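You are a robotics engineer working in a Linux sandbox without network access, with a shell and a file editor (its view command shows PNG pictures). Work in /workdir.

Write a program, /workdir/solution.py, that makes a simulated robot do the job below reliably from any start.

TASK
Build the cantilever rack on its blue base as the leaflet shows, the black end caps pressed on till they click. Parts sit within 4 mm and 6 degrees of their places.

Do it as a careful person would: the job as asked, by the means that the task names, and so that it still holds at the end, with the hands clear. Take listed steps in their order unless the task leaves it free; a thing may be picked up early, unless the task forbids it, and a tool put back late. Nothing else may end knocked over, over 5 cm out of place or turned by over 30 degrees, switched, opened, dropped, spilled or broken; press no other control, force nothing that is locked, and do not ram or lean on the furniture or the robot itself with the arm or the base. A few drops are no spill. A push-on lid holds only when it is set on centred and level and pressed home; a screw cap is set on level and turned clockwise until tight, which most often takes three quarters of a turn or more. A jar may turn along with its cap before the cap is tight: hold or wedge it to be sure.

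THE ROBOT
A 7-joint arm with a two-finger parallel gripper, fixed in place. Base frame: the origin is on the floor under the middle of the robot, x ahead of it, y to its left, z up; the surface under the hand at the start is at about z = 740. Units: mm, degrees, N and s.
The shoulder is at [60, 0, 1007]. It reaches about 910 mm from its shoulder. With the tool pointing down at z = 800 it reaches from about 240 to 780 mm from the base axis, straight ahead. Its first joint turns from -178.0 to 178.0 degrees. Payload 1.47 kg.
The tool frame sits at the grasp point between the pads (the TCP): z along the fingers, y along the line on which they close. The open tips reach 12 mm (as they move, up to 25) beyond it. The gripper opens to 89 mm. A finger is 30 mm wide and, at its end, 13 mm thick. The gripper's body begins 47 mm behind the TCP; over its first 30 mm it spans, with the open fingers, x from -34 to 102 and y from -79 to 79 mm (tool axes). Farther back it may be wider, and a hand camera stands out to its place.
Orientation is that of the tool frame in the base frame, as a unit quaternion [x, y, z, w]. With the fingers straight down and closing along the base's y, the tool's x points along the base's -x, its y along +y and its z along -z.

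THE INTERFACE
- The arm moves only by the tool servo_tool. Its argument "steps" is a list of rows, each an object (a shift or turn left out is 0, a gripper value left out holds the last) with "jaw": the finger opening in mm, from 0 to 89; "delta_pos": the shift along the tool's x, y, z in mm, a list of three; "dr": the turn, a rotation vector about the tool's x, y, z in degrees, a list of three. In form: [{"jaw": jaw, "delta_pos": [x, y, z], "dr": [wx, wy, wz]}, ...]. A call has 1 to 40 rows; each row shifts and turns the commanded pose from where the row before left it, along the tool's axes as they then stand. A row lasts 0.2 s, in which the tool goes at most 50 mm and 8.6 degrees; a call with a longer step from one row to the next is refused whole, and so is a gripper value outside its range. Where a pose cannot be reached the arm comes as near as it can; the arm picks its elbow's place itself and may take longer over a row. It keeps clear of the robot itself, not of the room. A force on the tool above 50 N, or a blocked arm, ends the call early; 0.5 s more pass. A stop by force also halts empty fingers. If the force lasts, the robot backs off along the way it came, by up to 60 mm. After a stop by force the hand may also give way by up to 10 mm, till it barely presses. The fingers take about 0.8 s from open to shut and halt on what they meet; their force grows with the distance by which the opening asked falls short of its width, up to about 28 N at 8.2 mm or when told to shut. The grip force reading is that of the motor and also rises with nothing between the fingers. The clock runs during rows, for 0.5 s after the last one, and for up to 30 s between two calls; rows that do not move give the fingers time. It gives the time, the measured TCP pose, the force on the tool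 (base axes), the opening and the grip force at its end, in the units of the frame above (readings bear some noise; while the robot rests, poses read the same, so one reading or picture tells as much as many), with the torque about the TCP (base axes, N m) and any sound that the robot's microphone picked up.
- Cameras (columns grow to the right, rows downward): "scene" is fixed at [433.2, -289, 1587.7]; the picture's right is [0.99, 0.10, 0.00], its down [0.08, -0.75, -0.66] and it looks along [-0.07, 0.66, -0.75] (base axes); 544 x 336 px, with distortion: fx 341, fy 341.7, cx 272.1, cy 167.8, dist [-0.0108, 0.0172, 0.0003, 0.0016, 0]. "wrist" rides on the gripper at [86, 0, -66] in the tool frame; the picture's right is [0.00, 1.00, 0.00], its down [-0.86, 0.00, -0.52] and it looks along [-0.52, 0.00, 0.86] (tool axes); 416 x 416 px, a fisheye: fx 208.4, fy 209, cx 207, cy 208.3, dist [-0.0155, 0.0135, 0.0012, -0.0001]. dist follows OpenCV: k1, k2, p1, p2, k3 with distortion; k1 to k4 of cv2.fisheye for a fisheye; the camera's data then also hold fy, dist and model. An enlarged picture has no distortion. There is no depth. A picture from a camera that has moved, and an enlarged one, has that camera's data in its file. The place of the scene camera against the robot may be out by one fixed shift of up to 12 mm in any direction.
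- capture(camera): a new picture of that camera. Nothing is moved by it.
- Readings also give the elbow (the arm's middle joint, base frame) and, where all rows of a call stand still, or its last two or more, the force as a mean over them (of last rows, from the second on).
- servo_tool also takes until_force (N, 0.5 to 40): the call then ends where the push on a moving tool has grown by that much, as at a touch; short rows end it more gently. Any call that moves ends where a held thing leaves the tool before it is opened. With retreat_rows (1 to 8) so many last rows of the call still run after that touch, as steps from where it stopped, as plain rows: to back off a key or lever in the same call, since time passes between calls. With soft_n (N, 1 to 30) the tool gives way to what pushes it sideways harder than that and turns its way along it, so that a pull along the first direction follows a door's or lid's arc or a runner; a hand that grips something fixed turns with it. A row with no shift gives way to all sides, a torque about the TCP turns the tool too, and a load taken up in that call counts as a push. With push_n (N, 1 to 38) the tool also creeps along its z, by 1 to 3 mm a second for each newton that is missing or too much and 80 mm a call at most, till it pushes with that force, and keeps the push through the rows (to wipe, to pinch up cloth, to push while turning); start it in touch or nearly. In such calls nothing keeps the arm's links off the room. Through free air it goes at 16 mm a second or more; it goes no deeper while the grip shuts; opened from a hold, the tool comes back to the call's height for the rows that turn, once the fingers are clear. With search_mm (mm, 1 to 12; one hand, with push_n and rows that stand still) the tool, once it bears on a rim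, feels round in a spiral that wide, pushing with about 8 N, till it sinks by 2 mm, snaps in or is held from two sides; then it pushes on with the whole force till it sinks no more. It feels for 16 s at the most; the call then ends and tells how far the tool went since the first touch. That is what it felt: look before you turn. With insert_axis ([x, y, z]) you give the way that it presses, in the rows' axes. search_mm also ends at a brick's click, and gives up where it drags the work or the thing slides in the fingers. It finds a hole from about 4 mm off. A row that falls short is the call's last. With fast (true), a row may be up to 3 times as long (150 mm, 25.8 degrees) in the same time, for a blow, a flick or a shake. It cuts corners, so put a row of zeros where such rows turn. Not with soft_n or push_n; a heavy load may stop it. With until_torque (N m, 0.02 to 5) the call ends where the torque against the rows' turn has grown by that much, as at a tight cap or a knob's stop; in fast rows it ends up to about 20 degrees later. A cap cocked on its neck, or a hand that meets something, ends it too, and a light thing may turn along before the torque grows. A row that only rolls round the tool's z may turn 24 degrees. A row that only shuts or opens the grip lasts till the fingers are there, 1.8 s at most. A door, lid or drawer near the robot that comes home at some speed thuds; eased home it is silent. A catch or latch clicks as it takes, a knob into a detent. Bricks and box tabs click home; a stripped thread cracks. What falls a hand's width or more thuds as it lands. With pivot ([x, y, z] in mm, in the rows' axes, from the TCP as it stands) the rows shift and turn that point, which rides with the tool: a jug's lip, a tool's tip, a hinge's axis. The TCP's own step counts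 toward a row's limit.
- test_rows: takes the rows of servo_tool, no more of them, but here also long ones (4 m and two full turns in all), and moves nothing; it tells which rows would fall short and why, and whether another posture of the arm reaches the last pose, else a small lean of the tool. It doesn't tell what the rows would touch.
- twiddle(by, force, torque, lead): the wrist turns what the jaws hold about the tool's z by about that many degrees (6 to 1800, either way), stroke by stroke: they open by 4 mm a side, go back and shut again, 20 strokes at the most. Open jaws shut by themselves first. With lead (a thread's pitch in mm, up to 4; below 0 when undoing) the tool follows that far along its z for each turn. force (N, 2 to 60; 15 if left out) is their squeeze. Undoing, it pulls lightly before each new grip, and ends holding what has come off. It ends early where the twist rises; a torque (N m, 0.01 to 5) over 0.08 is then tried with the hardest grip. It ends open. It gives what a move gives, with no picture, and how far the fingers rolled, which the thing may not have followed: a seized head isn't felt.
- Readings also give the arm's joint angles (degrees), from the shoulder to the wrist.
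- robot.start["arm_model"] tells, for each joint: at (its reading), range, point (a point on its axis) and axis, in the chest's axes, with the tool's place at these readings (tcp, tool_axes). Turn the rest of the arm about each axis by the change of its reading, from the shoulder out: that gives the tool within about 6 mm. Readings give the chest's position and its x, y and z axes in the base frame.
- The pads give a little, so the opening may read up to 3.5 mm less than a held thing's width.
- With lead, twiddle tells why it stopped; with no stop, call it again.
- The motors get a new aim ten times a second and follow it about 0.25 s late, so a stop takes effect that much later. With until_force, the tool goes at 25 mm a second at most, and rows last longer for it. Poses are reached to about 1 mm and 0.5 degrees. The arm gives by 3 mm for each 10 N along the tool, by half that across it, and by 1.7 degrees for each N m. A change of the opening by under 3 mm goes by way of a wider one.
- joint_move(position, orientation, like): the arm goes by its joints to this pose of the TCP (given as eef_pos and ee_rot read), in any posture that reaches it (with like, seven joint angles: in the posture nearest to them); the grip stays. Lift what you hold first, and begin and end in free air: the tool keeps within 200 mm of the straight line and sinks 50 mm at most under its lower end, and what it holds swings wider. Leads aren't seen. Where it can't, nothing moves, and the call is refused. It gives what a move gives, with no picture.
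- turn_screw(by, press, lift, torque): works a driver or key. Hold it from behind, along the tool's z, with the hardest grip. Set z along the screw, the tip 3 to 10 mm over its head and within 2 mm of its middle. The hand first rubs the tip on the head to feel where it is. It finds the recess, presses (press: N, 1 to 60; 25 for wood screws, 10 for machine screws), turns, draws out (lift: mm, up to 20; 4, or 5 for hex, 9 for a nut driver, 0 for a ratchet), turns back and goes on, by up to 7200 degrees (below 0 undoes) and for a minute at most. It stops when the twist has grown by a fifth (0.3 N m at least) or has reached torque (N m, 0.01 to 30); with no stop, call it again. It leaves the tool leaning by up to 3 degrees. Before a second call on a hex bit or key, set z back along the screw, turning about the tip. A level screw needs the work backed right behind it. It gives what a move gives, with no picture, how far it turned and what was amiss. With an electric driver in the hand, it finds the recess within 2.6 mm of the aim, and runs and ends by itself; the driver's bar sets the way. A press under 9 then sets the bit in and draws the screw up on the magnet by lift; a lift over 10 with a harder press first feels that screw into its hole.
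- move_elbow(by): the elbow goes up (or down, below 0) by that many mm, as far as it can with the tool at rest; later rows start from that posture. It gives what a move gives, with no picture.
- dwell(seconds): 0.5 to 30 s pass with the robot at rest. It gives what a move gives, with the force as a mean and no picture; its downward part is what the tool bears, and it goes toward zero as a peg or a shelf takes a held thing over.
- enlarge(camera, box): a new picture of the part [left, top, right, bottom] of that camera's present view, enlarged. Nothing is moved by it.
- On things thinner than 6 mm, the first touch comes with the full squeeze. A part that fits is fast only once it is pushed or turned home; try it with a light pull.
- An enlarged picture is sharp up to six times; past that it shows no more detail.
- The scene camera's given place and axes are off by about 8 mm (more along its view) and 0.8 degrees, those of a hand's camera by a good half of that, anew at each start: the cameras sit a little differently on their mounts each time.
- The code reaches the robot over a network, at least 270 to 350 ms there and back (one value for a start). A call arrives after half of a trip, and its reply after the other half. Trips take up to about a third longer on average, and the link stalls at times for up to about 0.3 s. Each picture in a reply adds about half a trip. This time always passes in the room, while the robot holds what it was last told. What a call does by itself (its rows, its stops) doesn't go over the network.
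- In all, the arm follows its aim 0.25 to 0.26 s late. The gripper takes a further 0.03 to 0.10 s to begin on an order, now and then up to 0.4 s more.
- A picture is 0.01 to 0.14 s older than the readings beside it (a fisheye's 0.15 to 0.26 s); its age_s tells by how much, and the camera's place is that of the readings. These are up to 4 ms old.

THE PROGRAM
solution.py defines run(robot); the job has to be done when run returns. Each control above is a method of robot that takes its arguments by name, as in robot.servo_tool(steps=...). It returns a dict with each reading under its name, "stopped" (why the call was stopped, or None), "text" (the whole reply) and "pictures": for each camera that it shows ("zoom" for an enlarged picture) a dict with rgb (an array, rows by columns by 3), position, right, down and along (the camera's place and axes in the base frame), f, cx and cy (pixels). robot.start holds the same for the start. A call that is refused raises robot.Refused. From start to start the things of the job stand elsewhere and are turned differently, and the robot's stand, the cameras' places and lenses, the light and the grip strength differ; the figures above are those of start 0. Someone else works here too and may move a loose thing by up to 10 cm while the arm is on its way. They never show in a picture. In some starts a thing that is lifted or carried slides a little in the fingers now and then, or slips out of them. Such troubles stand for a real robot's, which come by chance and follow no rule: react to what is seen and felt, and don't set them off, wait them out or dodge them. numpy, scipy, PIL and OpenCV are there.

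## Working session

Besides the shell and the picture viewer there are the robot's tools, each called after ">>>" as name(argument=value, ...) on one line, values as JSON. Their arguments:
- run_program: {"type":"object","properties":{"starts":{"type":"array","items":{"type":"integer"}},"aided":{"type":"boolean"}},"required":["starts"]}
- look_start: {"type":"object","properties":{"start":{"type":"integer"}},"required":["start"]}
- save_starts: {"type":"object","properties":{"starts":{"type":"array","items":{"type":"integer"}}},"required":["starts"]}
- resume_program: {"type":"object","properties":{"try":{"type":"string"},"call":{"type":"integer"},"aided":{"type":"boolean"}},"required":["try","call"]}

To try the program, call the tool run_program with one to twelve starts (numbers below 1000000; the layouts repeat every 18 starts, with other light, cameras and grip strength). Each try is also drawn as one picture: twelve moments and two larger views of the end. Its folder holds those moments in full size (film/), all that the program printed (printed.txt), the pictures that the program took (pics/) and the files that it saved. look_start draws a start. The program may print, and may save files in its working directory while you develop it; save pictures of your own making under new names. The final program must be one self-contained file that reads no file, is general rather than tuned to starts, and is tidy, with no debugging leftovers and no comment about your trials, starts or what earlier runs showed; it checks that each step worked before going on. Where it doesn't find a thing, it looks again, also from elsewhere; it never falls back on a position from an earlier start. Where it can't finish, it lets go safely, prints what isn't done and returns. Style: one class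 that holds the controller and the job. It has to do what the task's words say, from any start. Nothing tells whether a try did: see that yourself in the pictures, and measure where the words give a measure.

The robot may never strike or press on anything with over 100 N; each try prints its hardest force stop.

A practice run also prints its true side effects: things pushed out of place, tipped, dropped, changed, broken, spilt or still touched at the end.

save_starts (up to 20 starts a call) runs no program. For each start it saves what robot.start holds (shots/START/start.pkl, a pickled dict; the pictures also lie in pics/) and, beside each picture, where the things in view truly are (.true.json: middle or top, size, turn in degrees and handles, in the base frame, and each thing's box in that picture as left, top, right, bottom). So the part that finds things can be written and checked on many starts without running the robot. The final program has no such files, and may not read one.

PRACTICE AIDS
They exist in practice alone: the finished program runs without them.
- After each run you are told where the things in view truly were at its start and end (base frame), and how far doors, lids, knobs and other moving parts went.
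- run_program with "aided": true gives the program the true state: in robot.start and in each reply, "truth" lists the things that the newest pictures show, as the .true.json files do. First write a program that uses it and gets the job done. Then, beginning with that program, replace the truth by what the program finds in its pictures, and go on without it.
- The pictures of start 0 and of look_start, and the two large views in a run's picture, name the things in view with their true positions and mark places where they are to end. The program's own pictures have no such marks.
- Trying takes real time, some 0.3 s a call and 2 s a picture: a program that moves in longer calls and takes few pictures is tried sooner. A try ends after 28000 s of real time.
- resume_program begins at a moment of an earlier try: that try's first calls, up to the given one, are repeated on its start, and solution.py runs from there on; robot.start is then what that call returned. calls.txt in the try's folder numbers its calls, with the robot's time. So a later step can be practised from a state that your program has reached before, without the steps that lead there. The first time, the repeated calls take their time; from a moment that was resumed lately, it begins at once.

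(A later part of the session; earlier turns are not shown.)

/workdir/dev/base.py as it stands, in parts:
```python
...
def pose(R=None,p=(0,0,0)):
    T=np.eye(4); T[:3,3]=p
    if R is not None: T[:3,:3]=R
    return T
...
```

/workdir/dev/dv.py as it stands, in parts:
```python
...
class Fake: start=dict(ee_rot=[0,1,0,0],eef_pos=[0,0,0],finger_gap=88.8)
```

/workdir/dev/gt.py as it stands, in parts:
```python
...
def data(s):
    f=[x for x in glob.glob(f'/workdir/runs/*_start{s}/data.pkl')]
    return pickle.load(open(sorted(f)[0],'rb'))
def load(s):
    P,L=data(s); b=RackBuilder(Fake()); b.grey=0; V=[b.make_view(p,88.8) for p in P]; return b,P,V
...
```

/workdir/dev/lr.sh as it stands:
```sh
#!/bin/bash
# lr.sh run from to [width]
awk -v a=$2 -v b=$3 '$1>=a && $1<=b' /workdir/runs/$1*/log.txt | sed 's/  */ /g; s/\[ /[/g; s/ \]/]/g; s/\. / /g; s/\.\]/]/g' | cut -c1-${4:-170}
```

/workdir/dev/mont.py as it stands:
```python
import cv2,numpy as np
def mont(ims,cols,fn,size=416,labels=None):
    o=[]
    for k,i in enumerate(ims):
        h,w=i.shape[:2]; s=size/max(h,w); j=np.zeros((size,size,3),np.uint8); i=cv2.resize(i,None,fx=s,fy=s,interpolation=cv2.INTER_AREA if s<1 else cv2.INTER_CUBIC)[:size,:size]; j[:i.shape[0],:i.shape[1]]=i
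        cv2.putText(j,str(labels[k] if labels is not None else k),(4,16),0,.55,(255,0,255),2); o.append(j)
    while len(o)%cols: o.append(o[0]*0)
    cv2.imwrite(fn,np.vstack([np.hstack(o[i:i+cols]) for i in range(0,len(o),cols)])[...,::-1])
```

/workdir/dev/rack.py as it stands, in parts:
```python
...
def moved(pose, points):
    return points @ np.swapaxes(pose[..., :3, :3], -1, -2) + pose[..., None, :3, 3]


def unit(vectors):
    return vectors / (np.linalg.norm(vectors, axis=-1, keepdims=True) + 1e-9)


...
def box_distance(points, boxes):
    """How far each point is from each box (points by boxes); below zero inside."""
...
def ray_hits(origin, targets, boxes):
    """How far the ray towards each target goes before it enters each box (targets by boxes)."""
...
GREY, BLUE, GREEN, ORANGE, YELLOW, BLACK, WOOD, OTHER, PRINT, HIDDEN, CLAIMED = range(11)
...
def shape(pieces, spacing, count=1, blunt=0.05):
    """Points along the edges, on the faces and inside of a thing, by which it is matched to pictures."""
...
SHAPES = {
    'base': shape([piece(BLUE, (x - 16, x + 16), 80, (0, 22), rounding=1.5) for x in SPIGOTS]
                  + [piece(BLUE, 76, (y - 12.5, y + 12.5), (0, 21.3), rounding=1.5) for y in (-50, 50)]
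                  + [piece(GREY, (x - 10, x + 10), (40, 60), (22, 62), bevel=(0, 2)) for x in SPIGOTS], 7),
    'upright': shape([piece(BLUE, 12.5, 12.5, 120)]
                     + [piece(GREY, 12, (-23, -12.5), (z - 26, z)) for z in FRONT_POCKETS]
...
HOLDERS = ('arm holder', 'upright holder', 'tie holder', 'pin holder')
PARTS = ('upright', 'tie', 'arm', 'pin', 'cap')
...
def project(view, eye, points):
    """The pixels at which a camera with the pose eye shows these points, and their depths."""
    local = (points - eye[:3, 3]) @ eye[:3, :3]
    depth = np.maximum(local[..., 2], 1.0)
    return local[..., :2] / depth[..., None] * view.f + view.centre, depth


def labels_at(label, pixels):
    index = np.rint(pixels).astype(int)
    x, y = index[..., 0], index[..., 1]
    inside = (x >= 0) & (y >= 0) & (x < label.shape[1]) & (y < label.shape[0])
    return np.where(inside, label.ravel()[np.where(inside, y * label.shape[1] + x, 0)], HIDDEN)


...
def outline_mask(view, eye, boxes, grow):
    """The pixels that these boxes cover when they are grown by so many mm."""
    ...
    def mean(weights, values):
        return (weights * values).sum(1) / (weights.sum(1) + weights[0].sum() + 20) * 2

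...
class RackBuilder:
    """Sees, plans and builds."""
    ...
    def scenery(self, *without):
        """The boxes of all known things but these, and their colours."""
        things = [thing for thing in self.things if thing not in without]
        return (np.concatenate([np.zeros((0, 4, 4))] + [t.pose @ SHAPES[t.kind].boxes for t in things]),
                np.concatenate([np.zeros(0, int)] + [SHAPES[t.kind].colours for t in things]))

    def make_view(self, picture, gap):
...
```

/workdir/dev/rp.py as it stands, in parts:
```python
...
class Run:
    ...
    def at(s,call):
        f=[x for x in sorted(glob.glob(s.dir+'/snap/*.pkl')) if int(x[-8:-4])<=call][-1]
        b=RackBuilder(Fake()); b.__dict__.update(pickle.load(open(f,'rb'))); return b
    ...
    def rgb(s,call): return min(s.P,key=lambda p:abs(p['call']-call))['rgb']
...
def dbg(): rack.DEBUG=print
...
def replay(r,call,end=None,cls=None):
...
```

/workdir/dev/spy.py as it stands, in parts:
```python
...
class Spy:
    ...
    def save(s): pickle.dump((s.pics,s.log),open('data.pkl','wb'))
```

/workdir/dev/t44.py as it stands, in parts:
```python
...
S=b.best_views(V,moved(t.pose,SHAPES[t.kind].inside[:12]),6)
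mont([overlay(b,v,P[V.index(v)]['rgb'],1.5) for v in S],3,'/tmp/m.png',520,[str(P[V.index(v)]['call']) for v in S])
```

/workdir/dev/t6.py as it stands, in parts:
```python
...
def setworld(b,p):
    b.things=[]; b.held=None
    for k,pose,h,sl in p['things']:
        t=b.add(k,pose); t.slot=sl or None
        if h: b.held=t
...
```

```bash
cd /workdir/dev; export OMP_NUM_THREADS=1 OPENBLAS_NUM_THREADS=1; cat > t46.py <<'E'
from rp import *
import sys
r=Run('027_start191'); b=r.at(642)
PAL=np.array([[128,128,128],[0,0,255],[0,200,0],[255,100,0],[255,255,0],[0,0,0],[160,120,60],[255,0,255],[255,255,255],[0,255,255],[0,255,255]],np.uint8)
ims=[]
cs=[p for p in r.P if 640<=p['call']<=652]
for p in cs:
    v=b.make_view(p,p['gap']); ims.append(np.vstack([cv2.resize(p['rgb'],(400,400)),cv2.resize(PAL[v.label],(400,400),interpolation=0)]))
cv2.imwrite('/tmp/m.png',np.hstack(ims)[...,::-1])
p=cs[0]; rgb=p['rgb']; print(rgb.shape,b.greys[-1],GREY,BLUE,GREEN,ORANGE,YELLOW,BLACK,WOOD,OTHER)
s=rgb.shape[0]/520
for x,y in ((300,150),(300,250),(300,340),(275,385),(220,230),(300,450),(140,200),(130,300)):
    l=rgb[int(y*s)-2:int(y*s)+3,int(x*s)-2:int(x*s)+3].mean((0,1))/b.greys[-len(cs)]
    h=cv2.cvtColor(np.float32(l**2.2)[None,None],cv2.COLOR_RGB2HSV)[0,0,0]
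    print(x,y,l.round(2),'hue %.1f pure %.2f'%(h,np.ptp(l)/l.max()))
dbg(); b=replay(r,652,653)
E
python3 t46.py 2>&1 | tail -40 | cut -c1-200
```

```text
arm [266.9  -92.64 790.71] [ 0.63 -0.73 -0.28] 0.3 1 -0.07 0.6989805298701048 -110
arm [ 275.28 -104.1   798.84] [-0.2  -0.72 -0.66] 0.3 1 -0.04 0.75 -62
arm [ 288.89 -104.95  784.37] [-0.63 -0.73  0.27] 0.32 1 0.08 0.6778898188766878 124
arm [ 274.81 -107.98  796.03] [ 0.26  0.72 -0.64] 0.23 1 -0.04 0.6790458393797127 -41
arm [267.14 -92.59 790.67] [-0.63  0.73 -0.27] 0.26 1 -0.05 0.6819367129422014 -59
arm [280.68 -89.86 778.59] [-0.27  0.73  0.63] 0.27 1 0.08 0.6959971974813799 106
arm [ 288.83 -105.05  783.86] [0.62 0.73 0.29] 0.22 1 -0.05 0.6810647711382714 -56
arm [280.46 -90.33 779.57] [-0.3   0.76  0.57] 0.27 1 0.08 0.6861234378471875 114
arm [ 281.75 -107.61  795.25] [-0.21  0.28  0.94] 0.14 1 -0.18 0.75 -215
arm [280.59 -92.45 779.75] [ 0.22 -0.66  0.72] 0.22 1 0.07 0.505880043020021 59
arm [280.43 -88.85 777.66] [ 0.27 -0.71  0.66] 0.22 1 0.09 0.42856871397176177 64
arm [282.41 -91.7  786.31] [-0.35  0.79  0.51] 0.25 1 0.02 0.75 34
arm [280.96 -90.29 778.78] [-0.25  0.71  0.65] 0.26 1 0.07 0.678459385006611 98
arm [ 289.14 -105.87  784.43] [0.58 0.75 0.33] 0.17 1 -0.06 0.6775961431088804 -62
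arm [ 276.05 -107.98  791.97] [ 0.35  0.73 -0.59] 0.21 1 -0.02 0.6893867347982685 -20
arm [267.21 -92.51 790.78] [-0.63  0.73 -0.27] 0.27 1 -0.04 0.6860713041643727 -53
arm [ 274.17 -107.5   796.25] [-0.24 -0.72 -0.66] 0.23 1 -0.05 0.6792212078929551 -63
arm [ 289.15 -103.89  784.2 ] [-0.63 -0.73  0.27] 0.28 1 0.09 0.6777584640219818 129
arm [281.39 -89.7  779.43] [ 0.25 -0.71  0.66] 0.27 1 0.08 0.46315244094395525 64
arm [267.19 -92.02 790.53] [ 0.64 -0.72 -0.26] 0.23 1 -0.06 0.6884749566300088 -85
arm [280.71 -90.48 778.85] [ 0.25 -0.71  0.66] 0.29 1 0.09 0.4540030008424374 81
arm [280.24 -92.18 779.72] [-0.24  0.66  0.71] 0.23 1 0.05 0.75 76
arm [ 281.33 -108.12  795.35] [ 0.22 -0.25  0.94] 0.2 1 -0.19 0.75 -268
arm [ 280.78 -109.49  795.21] [-0.21  0.24  0.95] 0.17 1 -0.21 0.75 -270
arm [280.59 -91.09 778.91] [-0.25  0.7   0.67] 0.25 1 0.07 0.6827227904473172 92
arm [280.78 -89.83 778.63] [-0.27  0.73  0.63] 0.26 1 0.08 0.6990316860976089 115
arm [ 288.82 -105.15  783.86] [0.62 0.73 0.29] 0.23 1 -0.04 0.6808695550783233 -57
arm [ 274.86 -108.12  795.83] [ 0.27  0.73 -0.63] 0.23 1 -0.04 0.6776258020906956 -43
arm [267.21 -92.37 790.66] [-0.64  0.73 -0.26] 0.26 1 -0.04 0.6858835406754541 -56
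arm [ 274.54 -105.2   797.48] [-0.21 -0.72 -0.66] 0.3 1 -0.04 0.710818220059558 -57
arm [ 288.91 -104.89  784.35] [-0.63 -0.73  0.28] 0.32 1 0.09 0.6771325258191718 134
arm [281.01 -89.38 779.07] [ 0.27 -0.73  0.63] 0.3 1 0.1 0.44912529129707035 84
arm [266.7  -92.01 789.71] [ 0.64 -0.73 -0.26] 0.23 1 -0.05 0.6884578031369072 -72
arm [ 281.22 -108.72  795.32] [ 0.21 -0.25  0.95] 0.19 1 -0.19 0.75 -259
arm [ 285.89 -100.87  788.08] [-0.17  0.53  0.83] 0.18 1 -0.09 0.75 -115
arm [276.12 -97.75 785.38] [ 0.67 -0.73  0.15] 0.13 1 0.04 0.6882427521853168 36
arm [279.15 -98.75 781.45] [ 0.22 -0.75  0.62] 0.21 1 -0.01 0.49315390188449304 -4
arm [287.08 -97.6  785.84] [ 0.19 -0.61  0.77] 0.2 1 -0.05 0.6813668164536484 -48
652 search [281.65 -86.25 758.77] ['arm']
end
```

View /tmp/m.png

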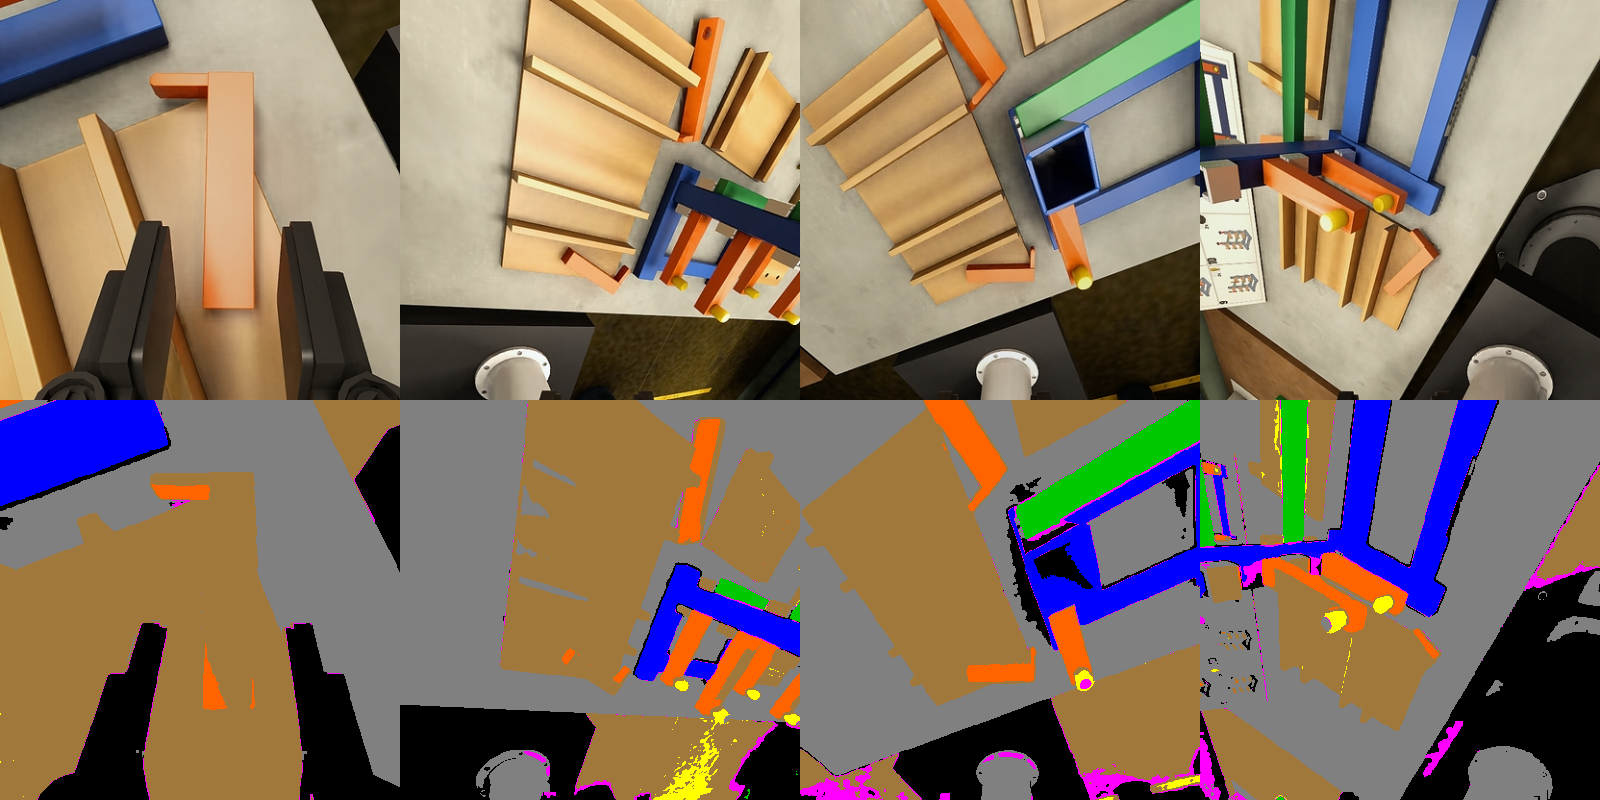

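```bash
cd /workdir/dev; export OMP_NUM_THREADS=1 OPENBLAS_NUM_THREADS=1; python3 t46.py 2>&1 | head -9 | cut -c1-200; grep -n "def setworld" -A8 t6.py dv.py | head -30; cat > t47.py <<'E'
from t6 import *
import sys
rows=[]
runs=sorted(glob.glob('/workdir/runs/02[3-7]_start*'))
for n,d in enumerate(runs):
    try: P,L=pickle.load(open(d+'/data.pkl','rb'))
    except Exception as e: continue
    b=RackBuilder(Fake())
    Q=[p for p in P if 'things' in p and p['call']>125 and p['f']>300]
    for p in Q[::3]:
        b.greys=[p['grey']]; v=b.make_view(p,p['gap']); b.mount=p['mount']; setworld(b,p)
        grey=b.greys[-1]; sm=cv2.GaussianBlur(p['rgb'].astype(np.float32),(0,0),0.6)
        eye=v.tool@b.mount
        for t in b.things:
            if t.kind not in ('arm','pin')+tuple(HOLDERS): continue
            f=SHAPES[t.kind]; pts=moved(t.pose,f.face); nrm=f.normal@t.pose[:3,:3].T
            cosv=np.einsum('nj,nj->n',nrm,unit(eye[:3,3]-pts))
            px,dep=project(v,eye,pts)
            ok=(cosv>0.25)&(labels_at(v.label,px)!=HIDDEN)&(f.colours[f.face_piece]!=GREY)
            if ok.sum()<10: continue
            others=np.concatenate([b.scenery(t)[0],v.hand])
            cover=outline_mask(v,eye,others[(box_distance(eye[None,:3,3],others)[0]<dep[ok].max())&~np.r_[(b.scenery(t)[1]==WOOD)&(t.kind in PARTS),np.zeros(len(v.hand),bool)]],3)
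            own=cv2.erode(np.uint8(outline_mask(v,eye,t.pose@f.boxes,0)),np.ones((int(v.f/dep[ok].mean()*4)|1,)*2))
            i=np.rint(px[ok]).astype(int); k=(own[i[:,1],i[:,0]]>0)&~cover[i[:,1],i[:,0]]
            h=ray_hits(eye[:3,3],pts[ok],others).min(1)>np.linalg.norm(pts[ok]-eye[:3,3],axis=1)
            i=i[k&h]
            if len(i)==0: continue
            i=i[np.random.permutation(len(i))[:60]]
            c=sm[i[:,1],i[:,0]]
            rows.append(np.c_[c,np.tile(grey,(len(c),1)),np.full(len(c),f.colours[0]),np.full(len(c),n),np.full(len(c),p['call']),v.label[i[:,1],i[:,0]]])
    print(d[-12:],sum(map(len,rows)),flush=True)
np.save('/tmp/px.npy',np.vstack(rows)); pickle.dump(runs,open('/tmp/pxruns.pkl','wb'))
E
timeout 570 python3 t47.py | tail -3
```

```text
(416, 416, 3) [198. 189. 167.] 0 1 2 3 4 5 6 7
300 150 [1.19 1.01 0.88] hue 24.0 pure 0.26
300 250 [1.19 1.03 0.92] hue 23.0 pure 0.23
300 340 [1.19 1.   0.85] hue 22.7 pure 0.28
275 385 [1.19 0.68 0.37] hue 14.3 pure 0.69
220 230 [1.09 0.97 0.83] hue 29.6 pure 0.24
300 450 [0.92 0.76 0.6 ] hue 26.8 pure 0.35
140 200 [1.03 0.84 0.58] hue 29.4 pure 0.43
130 300 [1.13 1.   0.82] hue 30.9 pure 0.27
t6.py:4:def setworld(b,p):
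t6.py-5-    b.things=[]; b.held=None
t6.py-6-    for k,pose,h,sl in p['things']:
t6.py-7-        t=b.add(k,pose); t.slot=sl or None
t6.py-8-        if h: b.held=t
t6.py-9-def bundle(b,P,V,kinds=('base',),it=(3,2,2,1.5,1.5)):
t6.py-10-    # static things: group by pose
t6.py-11-    G={}
t6.py-12-    for p,v in zip(P,V):
027_start190 138508
027_start191 143863
027_start193 150262
```

```bash
cd /workdir/dev; export OMP_NUM_THREADS=1 OPENBLAS_NUM_THREADS=1; cat > t48.py <<'E'
from t6 import *
X=np.load('/tmp/px.npy'); c,g,col,run,call,lab=X[:,:3],X[:,3:6],X[:,6],X[:,7],X[:,8],X[:,9]
l=np.float32(c/g); hue=(cv2.cvtColor(l[None]**2.2,cv2.COLOR_RGB2HSV)[0,:,0]+20)%360-20; val=l.max(1); pure=np.ptp(l,axis=1)/val
for k in (ORANGE,WOOD,YELLOW): print(k,(col==k).sum(),np.bincount(lab[col==k].astype(int),minlength=8)/(col==k).sum())
tiles=[]
for sat in (False,True):
  row=[]
  for lo,hi in ((0,.6),(.6,.9),(.9,1.1),(1.1,1.3),(1.3,3)):
    im=np.zeros((120,120,3))
    for ch,k in ((2,ORANGE),(1,WOOD),(0,YELLOW)):
        m=(col==k)&(val>lo)&(val<=hi)&((c[:,0]>247)==sat)
        H=np.histogram2d(pure[m],hue[m],bins=(np.linspace(0,1,121),np.linspace(0,60,121)))[0]
        im[...,ch]=np.clip(np.log1p(H)*90,0,255)
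    im=cv2.resize(np.uint8(im),(360,360),interpolation=0)
    for h in range(10,60,10): im[:,h*6]=90
    for p in (.16,.3,.5): im[int(p*360)]=90
    cv2.putText(im,'%s %.1f-%.1f'%(sat,lo,hi),(5,15),0,.5,(255,255,255)); row.append(im)
  tiles.append(np.hstack(row))
cv2.imwrite('/tmp/m.png',np.vstack(tiles))
E
python3 t48.py
```

```text
3 59102 [0.01 0.   0.   0.95 0.   0.   0.03 0.  ]
6 52795 [0.01 0.   0.   0.01 0.01 0.   0.96 0.  ]
4 38365 [0.02 0.   0.   0.   0.83 0.01 0.13 0.01]
```

View /tmp/m.png

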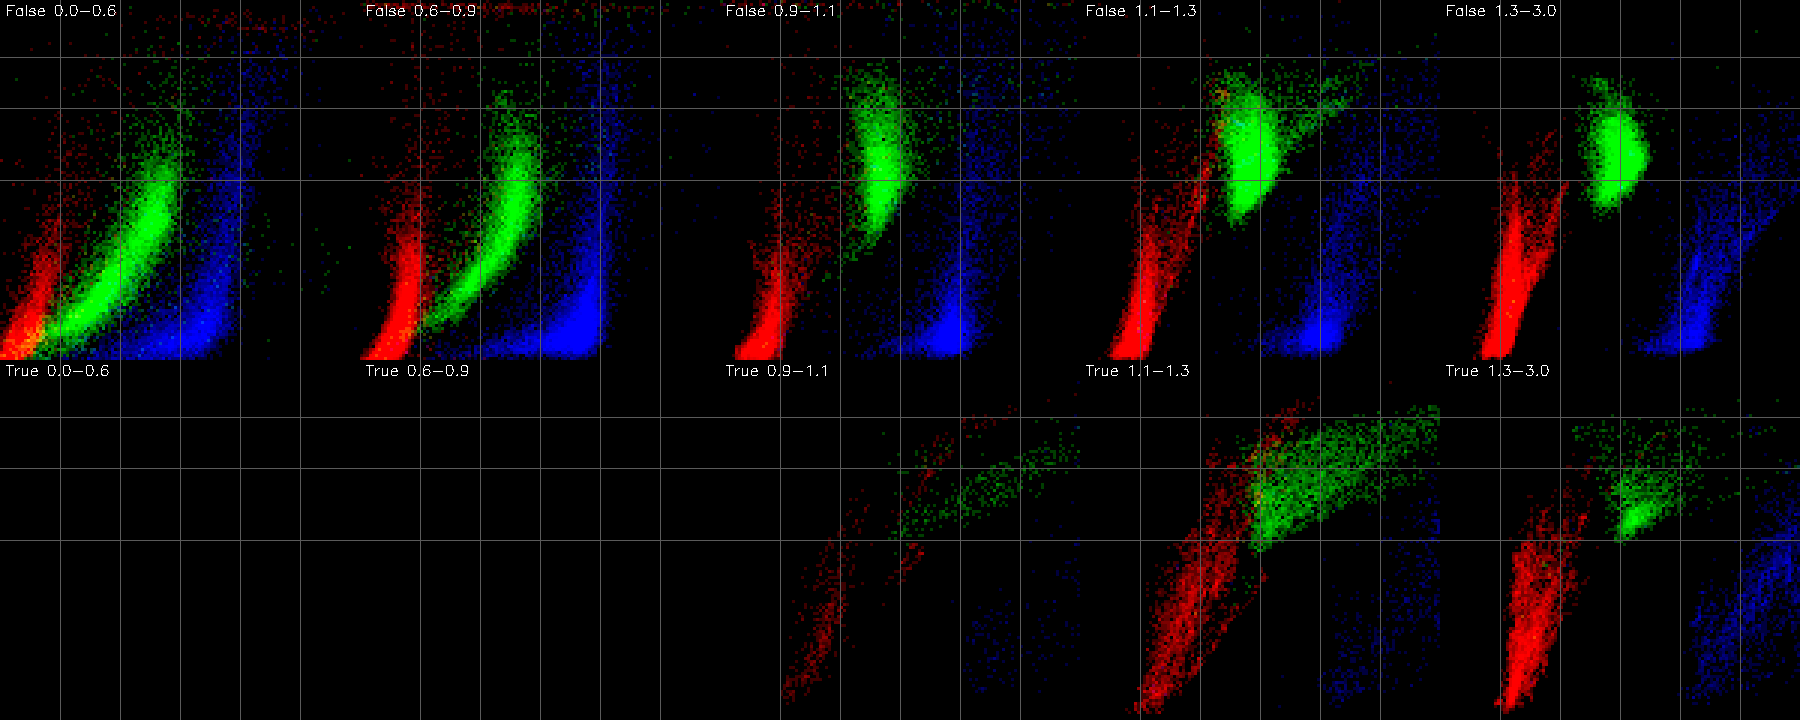

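```bash
cd /workdir/dev; export OMP_NUM_THREADS=1 OPENBLAS_NUM_THREADS=1; cat > t48.py <<'E'
from t6 import *
X=np.load('/tmp/px.npy'); c,g,col,run,call,lab=X[:,:3],X[:,3:6],X[:,6],X[:,7],X[:,8],X[:,9]
l=np.float32(c/g); hue=(cv2.cvtColor(l[None]**2.2,cv2.COLOR_RGB2HSV)[0,:,0]+20)%360-20; val=l.max(1); pure=np.ptp(l,axis=1)/val
row=[]
for lo,hi in ((.16,.3),(.3,.45),(.45,.6),(.6,.8)):
    im=np.zeros((128,120,3))
    for ch,k in ((2,ORANGE),(1,WOOD),(0,YELLOW)):
        m=(col==k)&(pure>lo)&(pure<=hi)
        H=np.histogram2d(c[m,0],hue[m],bins=(np.linspace(0,256,129),np.linspace(0,60,121)))[0]
        im[...,ch]=np.clip(np.log1p(H)*110,0,255)
    im=cv2.resize(np.uint8(im),(360,512),interpolation=0)
    for h in range(10,60,10): im[:,h*6]=90
    for p in range(50,256,50): im[p*2]=90
    cv2.putText(im,'%.2f-%.2f'%(lo,hi),(5,15),0,.5,(255,255,255)); row.append(im)
cv2.imwrite('/tmp/m.png',np.hstack(row))
warm=(hue<68)&(pure>.16)&(np.ptp(l,axis=1)>.1)
old=warm&(pure>.3)&(hue<np.where(c[:,0]>247,26,4.5+12.5*val))
def rep(n,new):
    gl=(col==ORANGE)&warm&(pure<.55)&(val>1)
    print(n,'orange %.4f glare %.3f (%d) wood %.4f yellow %.4f'%(new[(col==ORANGE)&warm].mean(),new[gl].mean(),gl.sum(),new[col==WOOD].mean(),new[col==YELLOW].mean()),'worst run wood',np.sort([new[(col==WOOD)&(run==r)].mean() for r in np.unique(run)])[-3:].round(3))
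rep('old',old)
for pmin in (.16,.2,.3):
  for pts in (((200,230,247),(0,23,26)),((150,200,230,247),(0,20,24,26)),((150,200,230,247),(0,21,25,27)),((150,200,230,247),(0,20,23,26))):
    rep((pmin,pts),old|warm&(pure>pmin)&(hue<np.interp(c[:,0],*pts))&(val>0.9))
E
python3 t48.py
```

```text
old orange 0.9734 glare 0.621 (2351) wood 0.0117 yellow 0.0024 worst run wood [0.03 0.03 0.05]
(0.16, ((200, 230, 247), (0, 23, 26))) orange 0.9788 glare 0.726 (2351) wood 0.0124 yellow 0.0026 worst run wood [0.03 0.03 0.05]
(0.16, ((150, 200, 230, 247), (0, 20, 24, 26))) orange 0.9816 glare 0.776 (2351) wood 0.0127 yellow 0.0027 worst run wood [0.03 0.03 0.05]
(0.16, ((150, 200, 230, 247), (0, 21, 25, 27))) orange 0.9827 glare 0.800 (2351) wood 0.0139 yellow 0.0028 worst run wood [0.03 0.04 0.05]
(0.16, ((150, 200, 230, 247), (0, 20, 23, 26))) orange 0.9811 glare 0.765 (2351) wood 0.0124 yellow 0.0027 worst run wood [0.03 0.03 0.05]
(0.2, ((200, 230, 247), (0, 23, 26))) orange 0.9788 glare 0.725 (2351) wood 0.0122 yellow 0.0026 worst run wood [0.03 0.03 0.05]
(0.2, ((150, 200, 230, 247), (0, 20, 24, 26))) orange 0.9815 glare 0.774 (2351) wood 0.0124 yellow 0.0027 worst run wood [0.03 0.03 0.05]
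(0.2, ((150, 200, 230, 247), (0, 21, 25, 27))) orange 0.9826 glare 0.798 (2351) wood 0.0136 yellow 0.0027 worst run wood [0.03 0.04 0.05]
(0.2, ((150, 200, 230, 247), (0, 20, 23, 26))) orange 0.9811 glare 0.764 (2351) wood 0.0122 yellow 0.0027 worst run wood [0.03 0.03 0.05]
(0.3, ((200, 230, 247), (0, 23, 26))) orange 0.9771 glare 0.685 (2351) wood 0.0118 yellow 0.0026 worst run wood [0.03 0.03 0.05]
(0.3, ((150, 200, 230, 247), (0, 20, 24, 26))) orange 0.9796 glare 0.728 (2351) wood 0.0118 yellow 0.0026 worst run wood [0.03 0.03 0.05]
(0.3, ((150, 200, 230, 247), (0, 21, 25, 27))) orange 0.9806 glare 0.749 (2351) wood 0.0124 yellow 0.0027 worst run wood [0.03 0.03 0.05]
(0.3, ((150, 200, 230, 247), (0, 20, 23, 26))) orange 0.9793 glare 0.720 (2351) wood 0.0118 yellow 0.0026 worst run wood [0.03 0.03 0.05]
```

View /tmp/m.png

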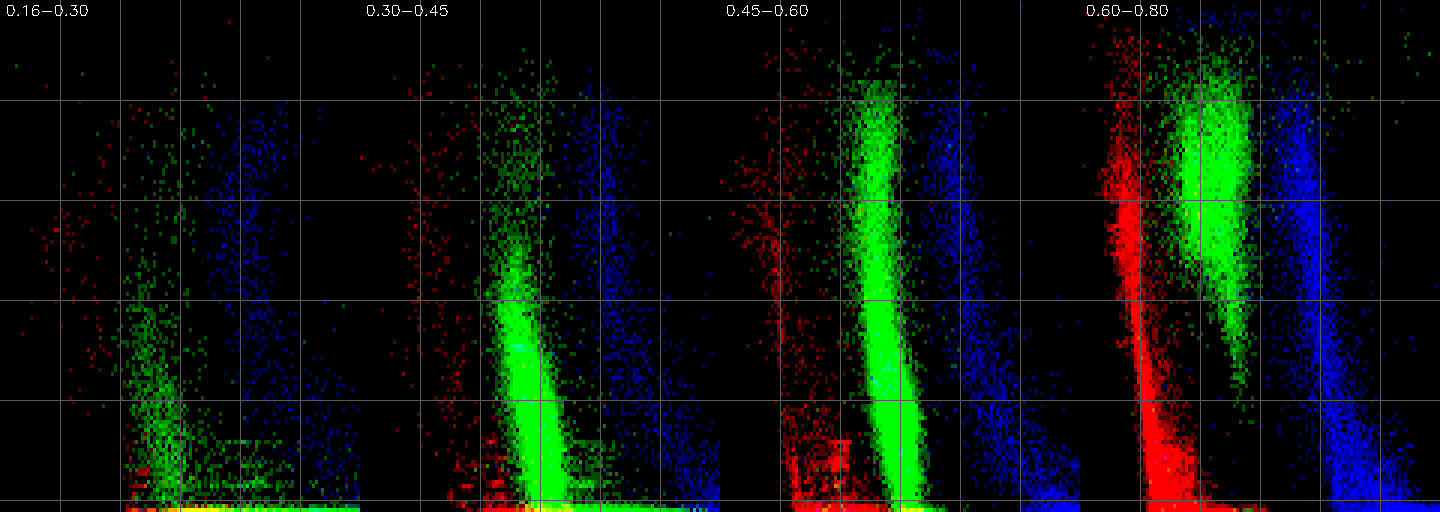

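```bash
cd /workdir/dev; ./lr.sh 027_start193 905 946 190; ./lr.sh 027_start193 1083 1185 190;  grep -E "^9(1[89]|2[0-9]|3[0-6]) " ../runs/027_start193/calls.txt | tr '\n' ';'; grep -c inspect ../runs/02[67]*/log.txt | cut -d/ -f3,4
```

```text
911 1156s confirm cap [-0 0.8 0.3 0.1 0.1 -0.4] 0.62 [0.9 0.9] T[-0.6 0.2 0.1] tilt 0/0
911 1156s holder pin holder 0.0 0.0 False [0 0]
913 1158s trim 1 [0.2 0.4 -0.2] [0.1 -0.2 -0.2]
914 1159s took [0.5 -0.1 0.2 0.1 -0.2 -0.2] 25.0 28.1
918 1163s grip cap [0.1 -0.5 0 0.7] 0.80 0.83 0.59 T[-0.1 0.4 -0.2] tilt 0/0 G[1 -0 25]
918 1163s plan cap 0.3 [190 464 1005] [-1 0 25] [0 -0 -1] [75 1 0 106 -0 73 76] 
922 1169s grip cap SLID [1.1 -0.5 1.4 3.6] 0.54 0.89 0.67 
922 1169s plan cap 0.1 [369 459 1005] [-1 -0 26] [-0.1 -0 -1] [57 17 0 84 -1 81 -32] 
925 1173s grip cap [-0.4 0 0 -0.3] 0.88 0.90 0.47 T[2.8 0 -1.9] tilt 0/3 G[-0 -0 28]
925 1173s bearer upright [0 0 0 0 0 -0] 0.0 T[-0.3 1.9 0.1] tilt 0/1
934 1182s inspect [0.5 -0.1 0 0 -0 -0.3] 0.7 True T[0 0.4 0.5] tilt 0/0
934 1182s seated upright [0.8 -1.1 -0.3 0.4 0.1 0.6] 0.52 [0.8 0.4 0.5] T[-0.7 1.5 0.3] tilt 0/1
934 1183s plan cap 0.1 [190 464 1005] [-1 -0 26] [-0.1 -0 -1] [75 3 -0 103 -1 78 -14] 
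935 1184s ODD {'heard': 'thud'}
935 1184s STUCK the cap slipped out of the fingers
944 1192s search [276.4 334.5 1074.7] ['cap']
1083 1377s search [-186 258 1016] ['cap']
1083 1377s stock ['cap'] [('cap', array([683., 504., 750]), 'T?')]
1083 1377s plan cap 11.3 [683 504 750] [-6 0 23] [0.7 0 -0.7] [33 68 0 54 57 40 -90] 
1091 1392s confirm cap [-1 0.6 0.3 -0.2 -0.1 0] 0.68 [0.9 0.9] T?
1091 1392s holder upright holder 0.0 0.0 False [0 0]
1093 1394s trim 1 [0.5 -0.1 -0.4] [0.3 0.2 0.2]
1094 1395s took [-0.3 0.5 0.2 0.3 0.2 0.2] 24.7 27.4
1098 1400s grip cap [-3.7 -0.3 0.5 7] 0.83 0.80 0.58 T?
1098 1400s plan down 7.9 [-126 444 750] [-5 -0 23] [0.7 -0 -0.7] [82 45 20 94 18 76 -142] 
1103 1407s grip cap SLID [-10 -0 6.5 6.8] 0.60 0.73 0.51 T?
1103 1407s plan cap 1.4 [190 464 1005] [-1 -1 35] [0.6 -0 -0.8] [73 -22 0 142 24 25 -35] 
1107 1413s grip cap [1.5 0.5 -2.9 3.4] 0.33 0.43 0.53 
1107 1413s bearer upright [0.1 0.1 0 -0 0.1 -0] 0.08 T[0.5 1.1 0.3] tilt 0/0
1109 1416s trim 1 [-0.3 0.3 0.7] [-0.1 0.3 -0]
1110 1418s in [-1.2 -0.1 -9 0.2 0.2 0.1] [-1.4 0.6 1.6] None 
1112 1421s STUCK the cap did not go home
1112 1421s plan cap 1.5 [369 459 1005] [-1 -1 35] [0.6 -0 -0.8] [68 3 0 110 -42 59 89] 
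1116 1426s grip cap [0.7 0.6 -0.1 2.6] 0.75 0.82 0.65 T?
1116 1426s bearer upright [-1.2 -1.2 -0 0.4 -0.5 0.1] 0.23 T[-1.5 0.7 0.1] tilt 1/1
1117 1428s trim 0 [-0.4 -0 -0.6] [-0.2 -0.1 0.2]
1118 1430s in [-0.7 0.9 -9.2 0.2 -0.2 0.2] [-2.2 -0.5 4.3] None 
1120 1433s STUCK the cap did not go home
1120 1434s plan down 8.8 [-126 444 750] [-1 -1 35] [0.6 -0 -0.8] [80 28 20 118 36 51 -131] 
1125 1441s grip cap [0.8 -0.1 0.4 0.7] 0.93 0.96 0.56 T?
1127 1444s down [-0.4 -0.2 -4.8 -0 0.2 0] [0 -0.2 -0.4]
1129 1446s plan cap 5.1 [-126 444 750] [0 0 24] [0 0 -1] [73 27 40 125 -28 38 110] 
1136 1452s confirm cap [0.3 -1.4 0.7 0 0 2.7] 0.77 [0.9 0.9] T?
1136 1452s holder arm holder 0.0 0.0 False [-0 -0]
1138 1455s trim 1 [0.1 -0.3 -0.2] [-0.3 0.2 0.2]
1139 1455s took [-0 0.3 0.2 -0.3 0.2 0.2] 25.2 28.0
1143 1460s grip cap [0.2 -0.1 0.1 -0.1] 0.66 0.69 0.47 T?
1143 1460s plan cap 2.2 [190 464 1005] [1 -1 25] [-0 -0 -1] [74 0 -0 106 0 73 -104] 
1148 1467s grip cap [0.8 -0.5 -1.2 3.3] 0.78 0.83 0.54 
1148 1467s bearer upright [0 0 0 0 0 -0] 0.0 T[1.3 1 0.3] tilt 0/1
1157 1478s inspect [0.6 -0.2 0 0 -0 -0.3] 0.66 True T[0.1 0.3 0.5] tilt 0/0
1157 1478s seated upright [1.3 -1.5 -0.2 0.6 -0 0.2] 0.74 [0.7 0.7 0.7] T[0.9 0.2 0.2] tilt 1/1
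1157 1479s plan cap 2.4 [369 459 1005] [-1 0 25] [0 -0 -1] [56 15 0 88 -0 77 -123] 
1160 1483s grip cap [1.1 -0.5 0.6 2.5] 0.83 0.88 0.75 T?
1160 1483s bearer upright [0 0 0 0 0 -0] 0.0 T[-0.3 1.9 0.1] tilt 0/1
1170 1495s inspect [0.5 -0.2 -0 0 -0 -0.3] 0.68 True T[0 0.3 0.5] tilt 0/0
1170 1495s seated upright [0.9 -1.4 -0.2 0.6 0.1 0.5] 0.52 [0.7 0.4 0.5] T[-0.6 1.2 0.3] tilt 1/1
1170 1495s plan cap 3.1 [369 459 1005] [1 -0 26] [0 0 -1] [56 15 0 88 -0 77 -123] 
1173 1499s grip cap SLID [1.3 -0.5 0.4 2.4] 0.52 0.88 0.77 T?
1173 1499s plan cap 3.3 [369 459 1005] [1 1 25] [0 -0 -1] [57 14 0 89 -2 75 -122] 
1176 1503s grip cap [-0.8 0.1 0.8 -0.7] 0.89 0.90 0.80 T?
1176 1503s bearer upright [0 0 0 0 0 -0] 0.0 T[-0.3 1.9 0.1] tilt 0/1
1177 1505s trim 0 [-0.2 -0 -0.2] [0 0.1 -0]
1178 1507s in [0.2 0.5 10 0.2 -0.2 -0] [0.3 0.5 0.9] stopped in row 3: 
1179 1524s ODD {'heard': 'snap'}
1179 1524s felt [-4.3 0.8 1.7 -0.6 1.5 0.2] [0 -0.8 1] stopped in row 3: it sank and bears again, or is held from two sides; snap
1183 1528s seated cap [-0.4 -1.6 -0.3 0.4 0.2 0.2] 0.64 [0.9] T?
918 1709.9 s joint_move;919 1711.2 s dwell;920 1711.6 s enlarge;921 1714.4 s joint_move;922 1715.8 s dwell;923 1716.1 s enlarge;924 1718.5 s joint_move;925 1719.8 s dwell;926 1720.2 s enlarge;927 1722.0 s joint_move;928 1723.3 s dwell;929 1723.7 s enlarge;930 1726.3 s joint_move;931 1727.8 s joint_move;932 1729.1 s dwell;933 1729.5 s enlarge;934 1732.5 s joint_move;935 1733.8 s dwell;936 1734.2 s enlarge;026_start179/log.txt:2
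026_start182/log.txt:3
026_start183/log.txt:3
026_start188/log.txt:5
026_start192/log.txt:1
026_start194/log.txt:1
026_start203/log.txt:4
026_start204/log.txt:1
027_start180/log.txt:2
027_start181/log.txt:3
027_start184/log.txt:1
027_start187/log.txt:3
027_start189/log.txt:1
027_start190/log.txt:2
027_start191/log.txt:0
027_start193/log.txt:4
```

```bash
cd /workdir/dev; cat src/h_move.py
```

```text
    # ------------------------------------------------------------ moving

    def call(self, control, **arguments):
        reply = getattr(self.robot, control)(**arguments)
        self.resting = control in ('dwell', 'enlarge')
        self.heard += str(reply.get('heard', ''))
        if 'eef_pos' in reply:
            self.reading = reply
            self.tool = frame(Rotation.from_quat(reply['ee_rot']).as_matrix(), reply['eef_pos'] - self.bias)
            self.carry_along()
            if self.held and (reply['finger_gap'] < 3 or 'left the tool' in str(reply['stopped'])):
                lost, self.held = self.held, None
                self.forget(lost)
                raise Stuck(f'the {lost.kind} slipped out of the fingers')
        return reply

    def forget(self, thing):
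        """Strike a thing from what is known, and note its spot for another look."""
        self.things.remove(thing)
        self.doubts.append(thing.pose[:3, 3].copy())
        if thing.slot:
            thing.slot.part = None

    def loose_near(self, boxes, reach, *without):
        return [thing for thing in self.loose() if thing not in without
                and clearance((thing.pose @ SHAPES[thing.kind].boxes)[None], boxes, reach)[0] < reach]

    def doubt_near(self, boxes, reach, *without):
        """Note the loose parts within reach of these boxes for another look, since they may be disturbed."""
        self.doubts += [thing.pose[:3, 3].copy() for thing in self.loose_near(boxes, reach, *without)]

    def carry_along(self):
        if self.held:
            self.held.pose = self.tool @ self.grip

    @property
    def joints(self):
        return np.array(self.reading['joint angles'], float)

    def obstacles(self, *without):
        """The boxes of all that stands on the table and around it, but these things and what is held."""
        boxes = [self.scenery(self.held, *without)[0], [POLE, COLUMN], self.reserved]
        return np.concatenate(boxes + [leaflet.pose @ LEAFLET_BACK for leaflet in self.all_of('leaflet')])

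    def free_space(self, joints, enough):
        """How near the arm, the hand and what it holds come to anything in each posture."""
        body = np.concatenate([HAND, fingers(self.reading['finger_gap'])]
                              + ([self.grip @ SHAPES[self.held.kind].boxes] if self.held else []))
        obstacles = np.concatenate([self.obstacles(), [GROUND]])
        return np.minimum(clearance(tool_poses(joints)[:, None] @ body, obstacles, enough),
                          self.arm_space(joints, enough))

    def arm_space(self, joints, enough, *without):
        obstacles = np.concatenate([self.obstacles(*without), [GROUND]])
        return clearance(link_boxes(joints), obstacles[(obstacles != COLUMN).any((1, 2))], enough)

    def is_free(self, start, end):
        """Whether the way between two postures, straight in the joints, keeps well clear of everything."""
        share = np.linspace(0, 1, int(np.abs(end - start).max() / 2.5) + 3)
        joints = start + share[:, None] * (end - start)
        space = self.free_space(joints, 30)
        places = tool_poses(joints)[:, :3, 3]
        need = [min(space[k] - 1, 16) + 0.1 * np.linalg.norm(places - places[k], axis=1) for k in (0, -1)]
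        return (space >= np.minimum(np.minimum(*need), 25)).all()

    def hazard(self, joints):
        """Infinite in postures in which the hand is plainly in the way of something tall.

        Otherwise it is roughly the chance that a held part would end on the floor if it fell there.
        """
        tools, boxes = tool_poses(joints), self.obstacles()
        tall = boxes[(moved(boxes, CORNERS)[..., 2].max(1) > TABLE_Z + 150) & (halves(boxes).max(1) > 30)]
        blocked = tools[:, 2, 3] < TABLE_Z + 20
        for back, reach in ((0, 22), (110, 50)):
            blocked |= box_distance(tools[:, :3, 3] - back * tools[:, :3, 2], tall).min(1) < reach
        if not self.held:
            return np.where(blocked, np.inf, 0)
        places = (tools @ self.grip)[:, :3, 3]
        fall = np.exp(np.minimum(-self.inset(places) / (15 + 0.45 * np.abs(places[:, 2] - TABLE_Z)), 0.7))
        return np.where(blocked, np.inf, fall / 2)

    def waypoints(self, ends):
        """Postures that lie scattered round two postures, above them and between them, and some with the arm drawn in."""
        near = ends[0] + np.r_[np.zeros(36), np.ones(36), self.random.random(60)][:, None] * (ends[1] - ends[0])
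        poses = tool_poses(near)
        poses[72:, 2, 3] = tool_poses(ends)[:, 2, 3].min()
        for pose, offset in zip(poses, self.random.uniform((-200, -150, 0), (240, 150, 400), (len(near), 3))):
            pose[:3, 3] += turn(z=azimuth(pose[:3, 3]))[:3, :3] @ offset * self.random.uniform(0.2, 1)
        guess = near.copy()
        guess[::2, 2] *= self.random.random(len(near) // 2)
        over, reached = solve_joints(poses, guess, 7)
        tucked = ends[0] + self.random.integers(0, 3, (16, 7)) / 2 * (ends[1] - ends[0])
        tucked[:, 1:4:2] = self.random.uniform((-30, 60), (15, 120), (16, 2))
        jittered = self.random.normal(np.repeat(ends, 16, axis=0), 9)
        nodes = np.vstack([over[reached & (np.abs(over - near).max(1) < 90)], tucked, jittered])
        return nodes[np.isfinite(awkwardness(nodes))]

    def route(self, goal, direct, effort):
        """A short free way from here to the posture goal; with a part in the hand, a low one over the table."""
        ends = np.array([self.joints, goal])
        if direct and not self.held and self.is_free(*ends):
            return [goal]
        nodes = np.vstack([self.waypoints(ends) for _ in range(effort)])
        space = self.free_space(nodes, 60)
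        nodes, cramp = np.vstack([ends, nodes[space > 26]]), np.r_[0, 0, 60 - space[space > 26]]
        first, second = np.triu_indices(len(nodes), 1)
        steps, length = nodes[second] - nodes[first], np.zeros((len(nodes),) * 2)
        risk = sum(self.hazard(nodes[first] + share * steps) for share in (0.2, 0.5, 0.8))
        length[first, second] = (np.linalg.norm(steps * (1, 1, 1, 1, 0.4, 0.4, 0.2), axis=1) + 20) * (1 + 8 * risk)
        length += length.T + 20 + cramp + cramp[:, None]
        if not direct:
            length[0, 1] = length[1, 0] = np.inf
        free = set()
        for _ in range(400):
            distance, previous = dijkstra(length, indices=0, return_predecessors=True)
            if np.isinf(distance[1]):
                break
            way = [1]
            while way[0]:
                way.insert(0, previous[way[0]])
            for i, j in sorted(set(zip(way, way[1:])) - free, key=min):
                if not self.is_free(nodes[i], nodes[j]):
                    length[i, j] = length[j, i] = np.inf
                    for k in {i, j} - {0, 1}:
                        length[k] += 6
                    break
                free.add((i, j))
            else:
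                return list(nodes[way[1:]])
        return []

    def swing_to(self, goal):
        """Move the joints straight to this posture, in legs that keep near the straight line."""
        start = self.joints
        span = np.abs(goal - start).max()
        places = tool_poses(start + np.linspace(0, 1, 9)[:, None] * (goal - start))[:, :3, 3]
        bulge = np.linalg.norm(places - np.linspace(places[0], places[-1], 9), axis=1).max()
        if bulge < 110 and places[:, 2].min() > places[[0, -1], 2].min() - 25 and span < 170:
            pose = tool_poses(goal[None])[0]
            try:
                return span < 0.3 or self.check(self.call(
                    'joint_move', position=pose[:3, 3].tolist(), like=goal.tolist(),
                    orientation=Rotation.from_matrix(pose[:3, :3]).as_quat().tolist()))
            except self.robot.Refused:
                if span < 30:
                    raise
        self.swing_to((start + goal) / 2)
        return self.swing_to(goal)

    def check(self, reply):
        """A move that was to be free and was stopped has met something that isn't known."""
        if reply['stopped']:
            self.doubts.append(self.tool[:3, 3].copy())
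            raise Stuck(f"a move was stopped: {reply['stopped']}")

    def travel(self, goal):
        """Go to this posture by a free way."""
        direct = True
        for effort in (1, 1, 2, 3):
            try:
                for joints in self.route(goal, direct, effort):
                    self.swing_to(joints)
                    if (joints == goal).all():
                        return
            except self.robot.Refused:
                direct = False
        raise Stuck('there is no free way')

    def go(self, tool, like):
        """Bring the tool to this pose by a free way, in a posture like the given one."""
        joints, reached = solve_joints(tool[None], like[None])
        try:
            if not reached[0]:
                raise Stuck('a pose is out of reach')
            self.travel(joints[0])
        except Stuck:
            self.barred.append(like)
            raise

    def glide(self, *poses, pace=40.0, **options):
        """Move the tool through these poses on straight lines, at pace mm a row, then let it come to rest."""
        rows, last = [], self.tool
        for pose in poses:
            step = difference(last, pose)
            count = int(max(np.linalg.norm(step[:3]) / pace, np.linalg.norm(step[3:]) / 7)) + 1
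            for aim in [stepped(last, step * (k + 1) / count) for k in range(count)]:
                row = difference(last, aim).round(1)
                rows.append({'delta_pos': row[:3].tolist(), 'dr': row[3:].tolist()})
                last = stepped(last, row)
        rows.append({})
        for first in range(0, len(rows), 40):
            reply = self.call('servo_tool', steps=rows[first:first + 40], **options)
            if reply['stopped']:
                break
        return reply

    def set_jaw(self, gap):
        return self.call('servo_tool', steps=[{'jaw': float(gap)}])

    # ------------------------------------------------------------ looking

    def photograph(self, points, least=26):
        """An enlarged picture of these points from where the hand is."""
        if not self.resting:
            self.call('dwell', seconds=0.5)
        lens = self.robot.start['pictures']['wrist']
        shown = np.isinf(ray_hits(self.mount[:3, 3], moved(inverse(self.tool), points), HAND[:3])).all(1)
        local = moved(inverse(self.tool @ self.mount), points[shown] if shown.any() else points)
        angle = np.arctan2(np.hypot(*local[:, :2].T), local[:, 2])
        pixels = unit(local[:, :2]) * angle[:, None] * lens['f'] + (lens['cx'], lens['cy'])
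        half = np.clip(np.ptp(pixels, axis=0).max() / 2, least, 0.68 * lens['f'])
        middle = np.clip((pixels.min(0) + pixels.max(0)) / 2, half, np.array(lens['rgb'].shape[1::-1]) - half)
        reply = self.call('enlarge', camera='wrist', box=np.r_[middle - half, middle + half].astype(int).tolist())
        view = self.make_view(reply['pictures']['zoom'], self.reading['finger_gap'])
        self.bias += 0.3 * (self.tool - view.tool)[:3, 3]
        self.tool = view.tool
        self.carry_along()
        return view

    def look(self, centre, reach, earlier=(), distances=(300, 380, 460), leans=(12, 24, 36), rolls=(0,), near=None):
        """Picture a disc from a free place, and from another side than the earlier views do."""
        poses, slants = [], []
        for distance, lean, heading, roll in product(distances, leans, range(0, 360, 30), rolls):
            back = (turn(z=heading) @ turn(y=lean))[:3, 2]
            place = centre + distance * back
            outward = turn(z=azimuth(place) + roll)[:3, 0]
            side = unit(np.cross(outward, back))
            axes = np.array([np.cross(back, side), side, -back]).T
            poses.append(frame(axes, place) @ turn(y=min(20, 2500 / reach + 3)) @ shift(*-CAMERA[:3, 3]))
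            slants.append(np.r_[back, distance])
        slants = np.array(slants)
        joints, cost = postures(np.array(poses))
        cost += slants[:, 3] / 150 + np.abs(joints - (self.joints if near is None else near)).max(1) / 90
        cost += 2 * (slants[:, 2] > np.cos(np.radians(min(leans) + 1)))
        for view in earlier:
            parallax = np.degrees(np.arccos(slants[:, :3] @ unit((view.tool @ CAMERA)[:3, 3] - centre) * 0.9999))
            cost += (np.maximum(45 - parallax, 0) / 18) ** 2
        tall = self.scenery(self.held)[0]
        tall = tall[box_distance(centre[None], tall)[0] > 25]
        if len(tall):
            hits = ray_hits(centre, centre + slants[:, :3], tall @ np.diag([1.2, 1.2, 1.2, 1]))
            cost += 5 * (hits.min(1) < slants[:, 3])
        good = np.flatnonzero(np.isfinite(cost))
        good = good[self.free_space(joints[good], 30) >= 30]
        for k in good[np.argsort(cost[good])][:4]:
            try:
                self.travel(joints[k])
            except Stuck:
                continue
            return [self.photograph(centre + reach * np.r_[np.eye(3)[:2], -np.eye(3)[:2]] @ unit(poses[k][:3, :3].T))]
        return []

    def look_round(self, centre, reach, sides, **options):
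        views = []
        for _ in range(sides):
            views += self.look(centre, reach, views, **options)
        return views
```

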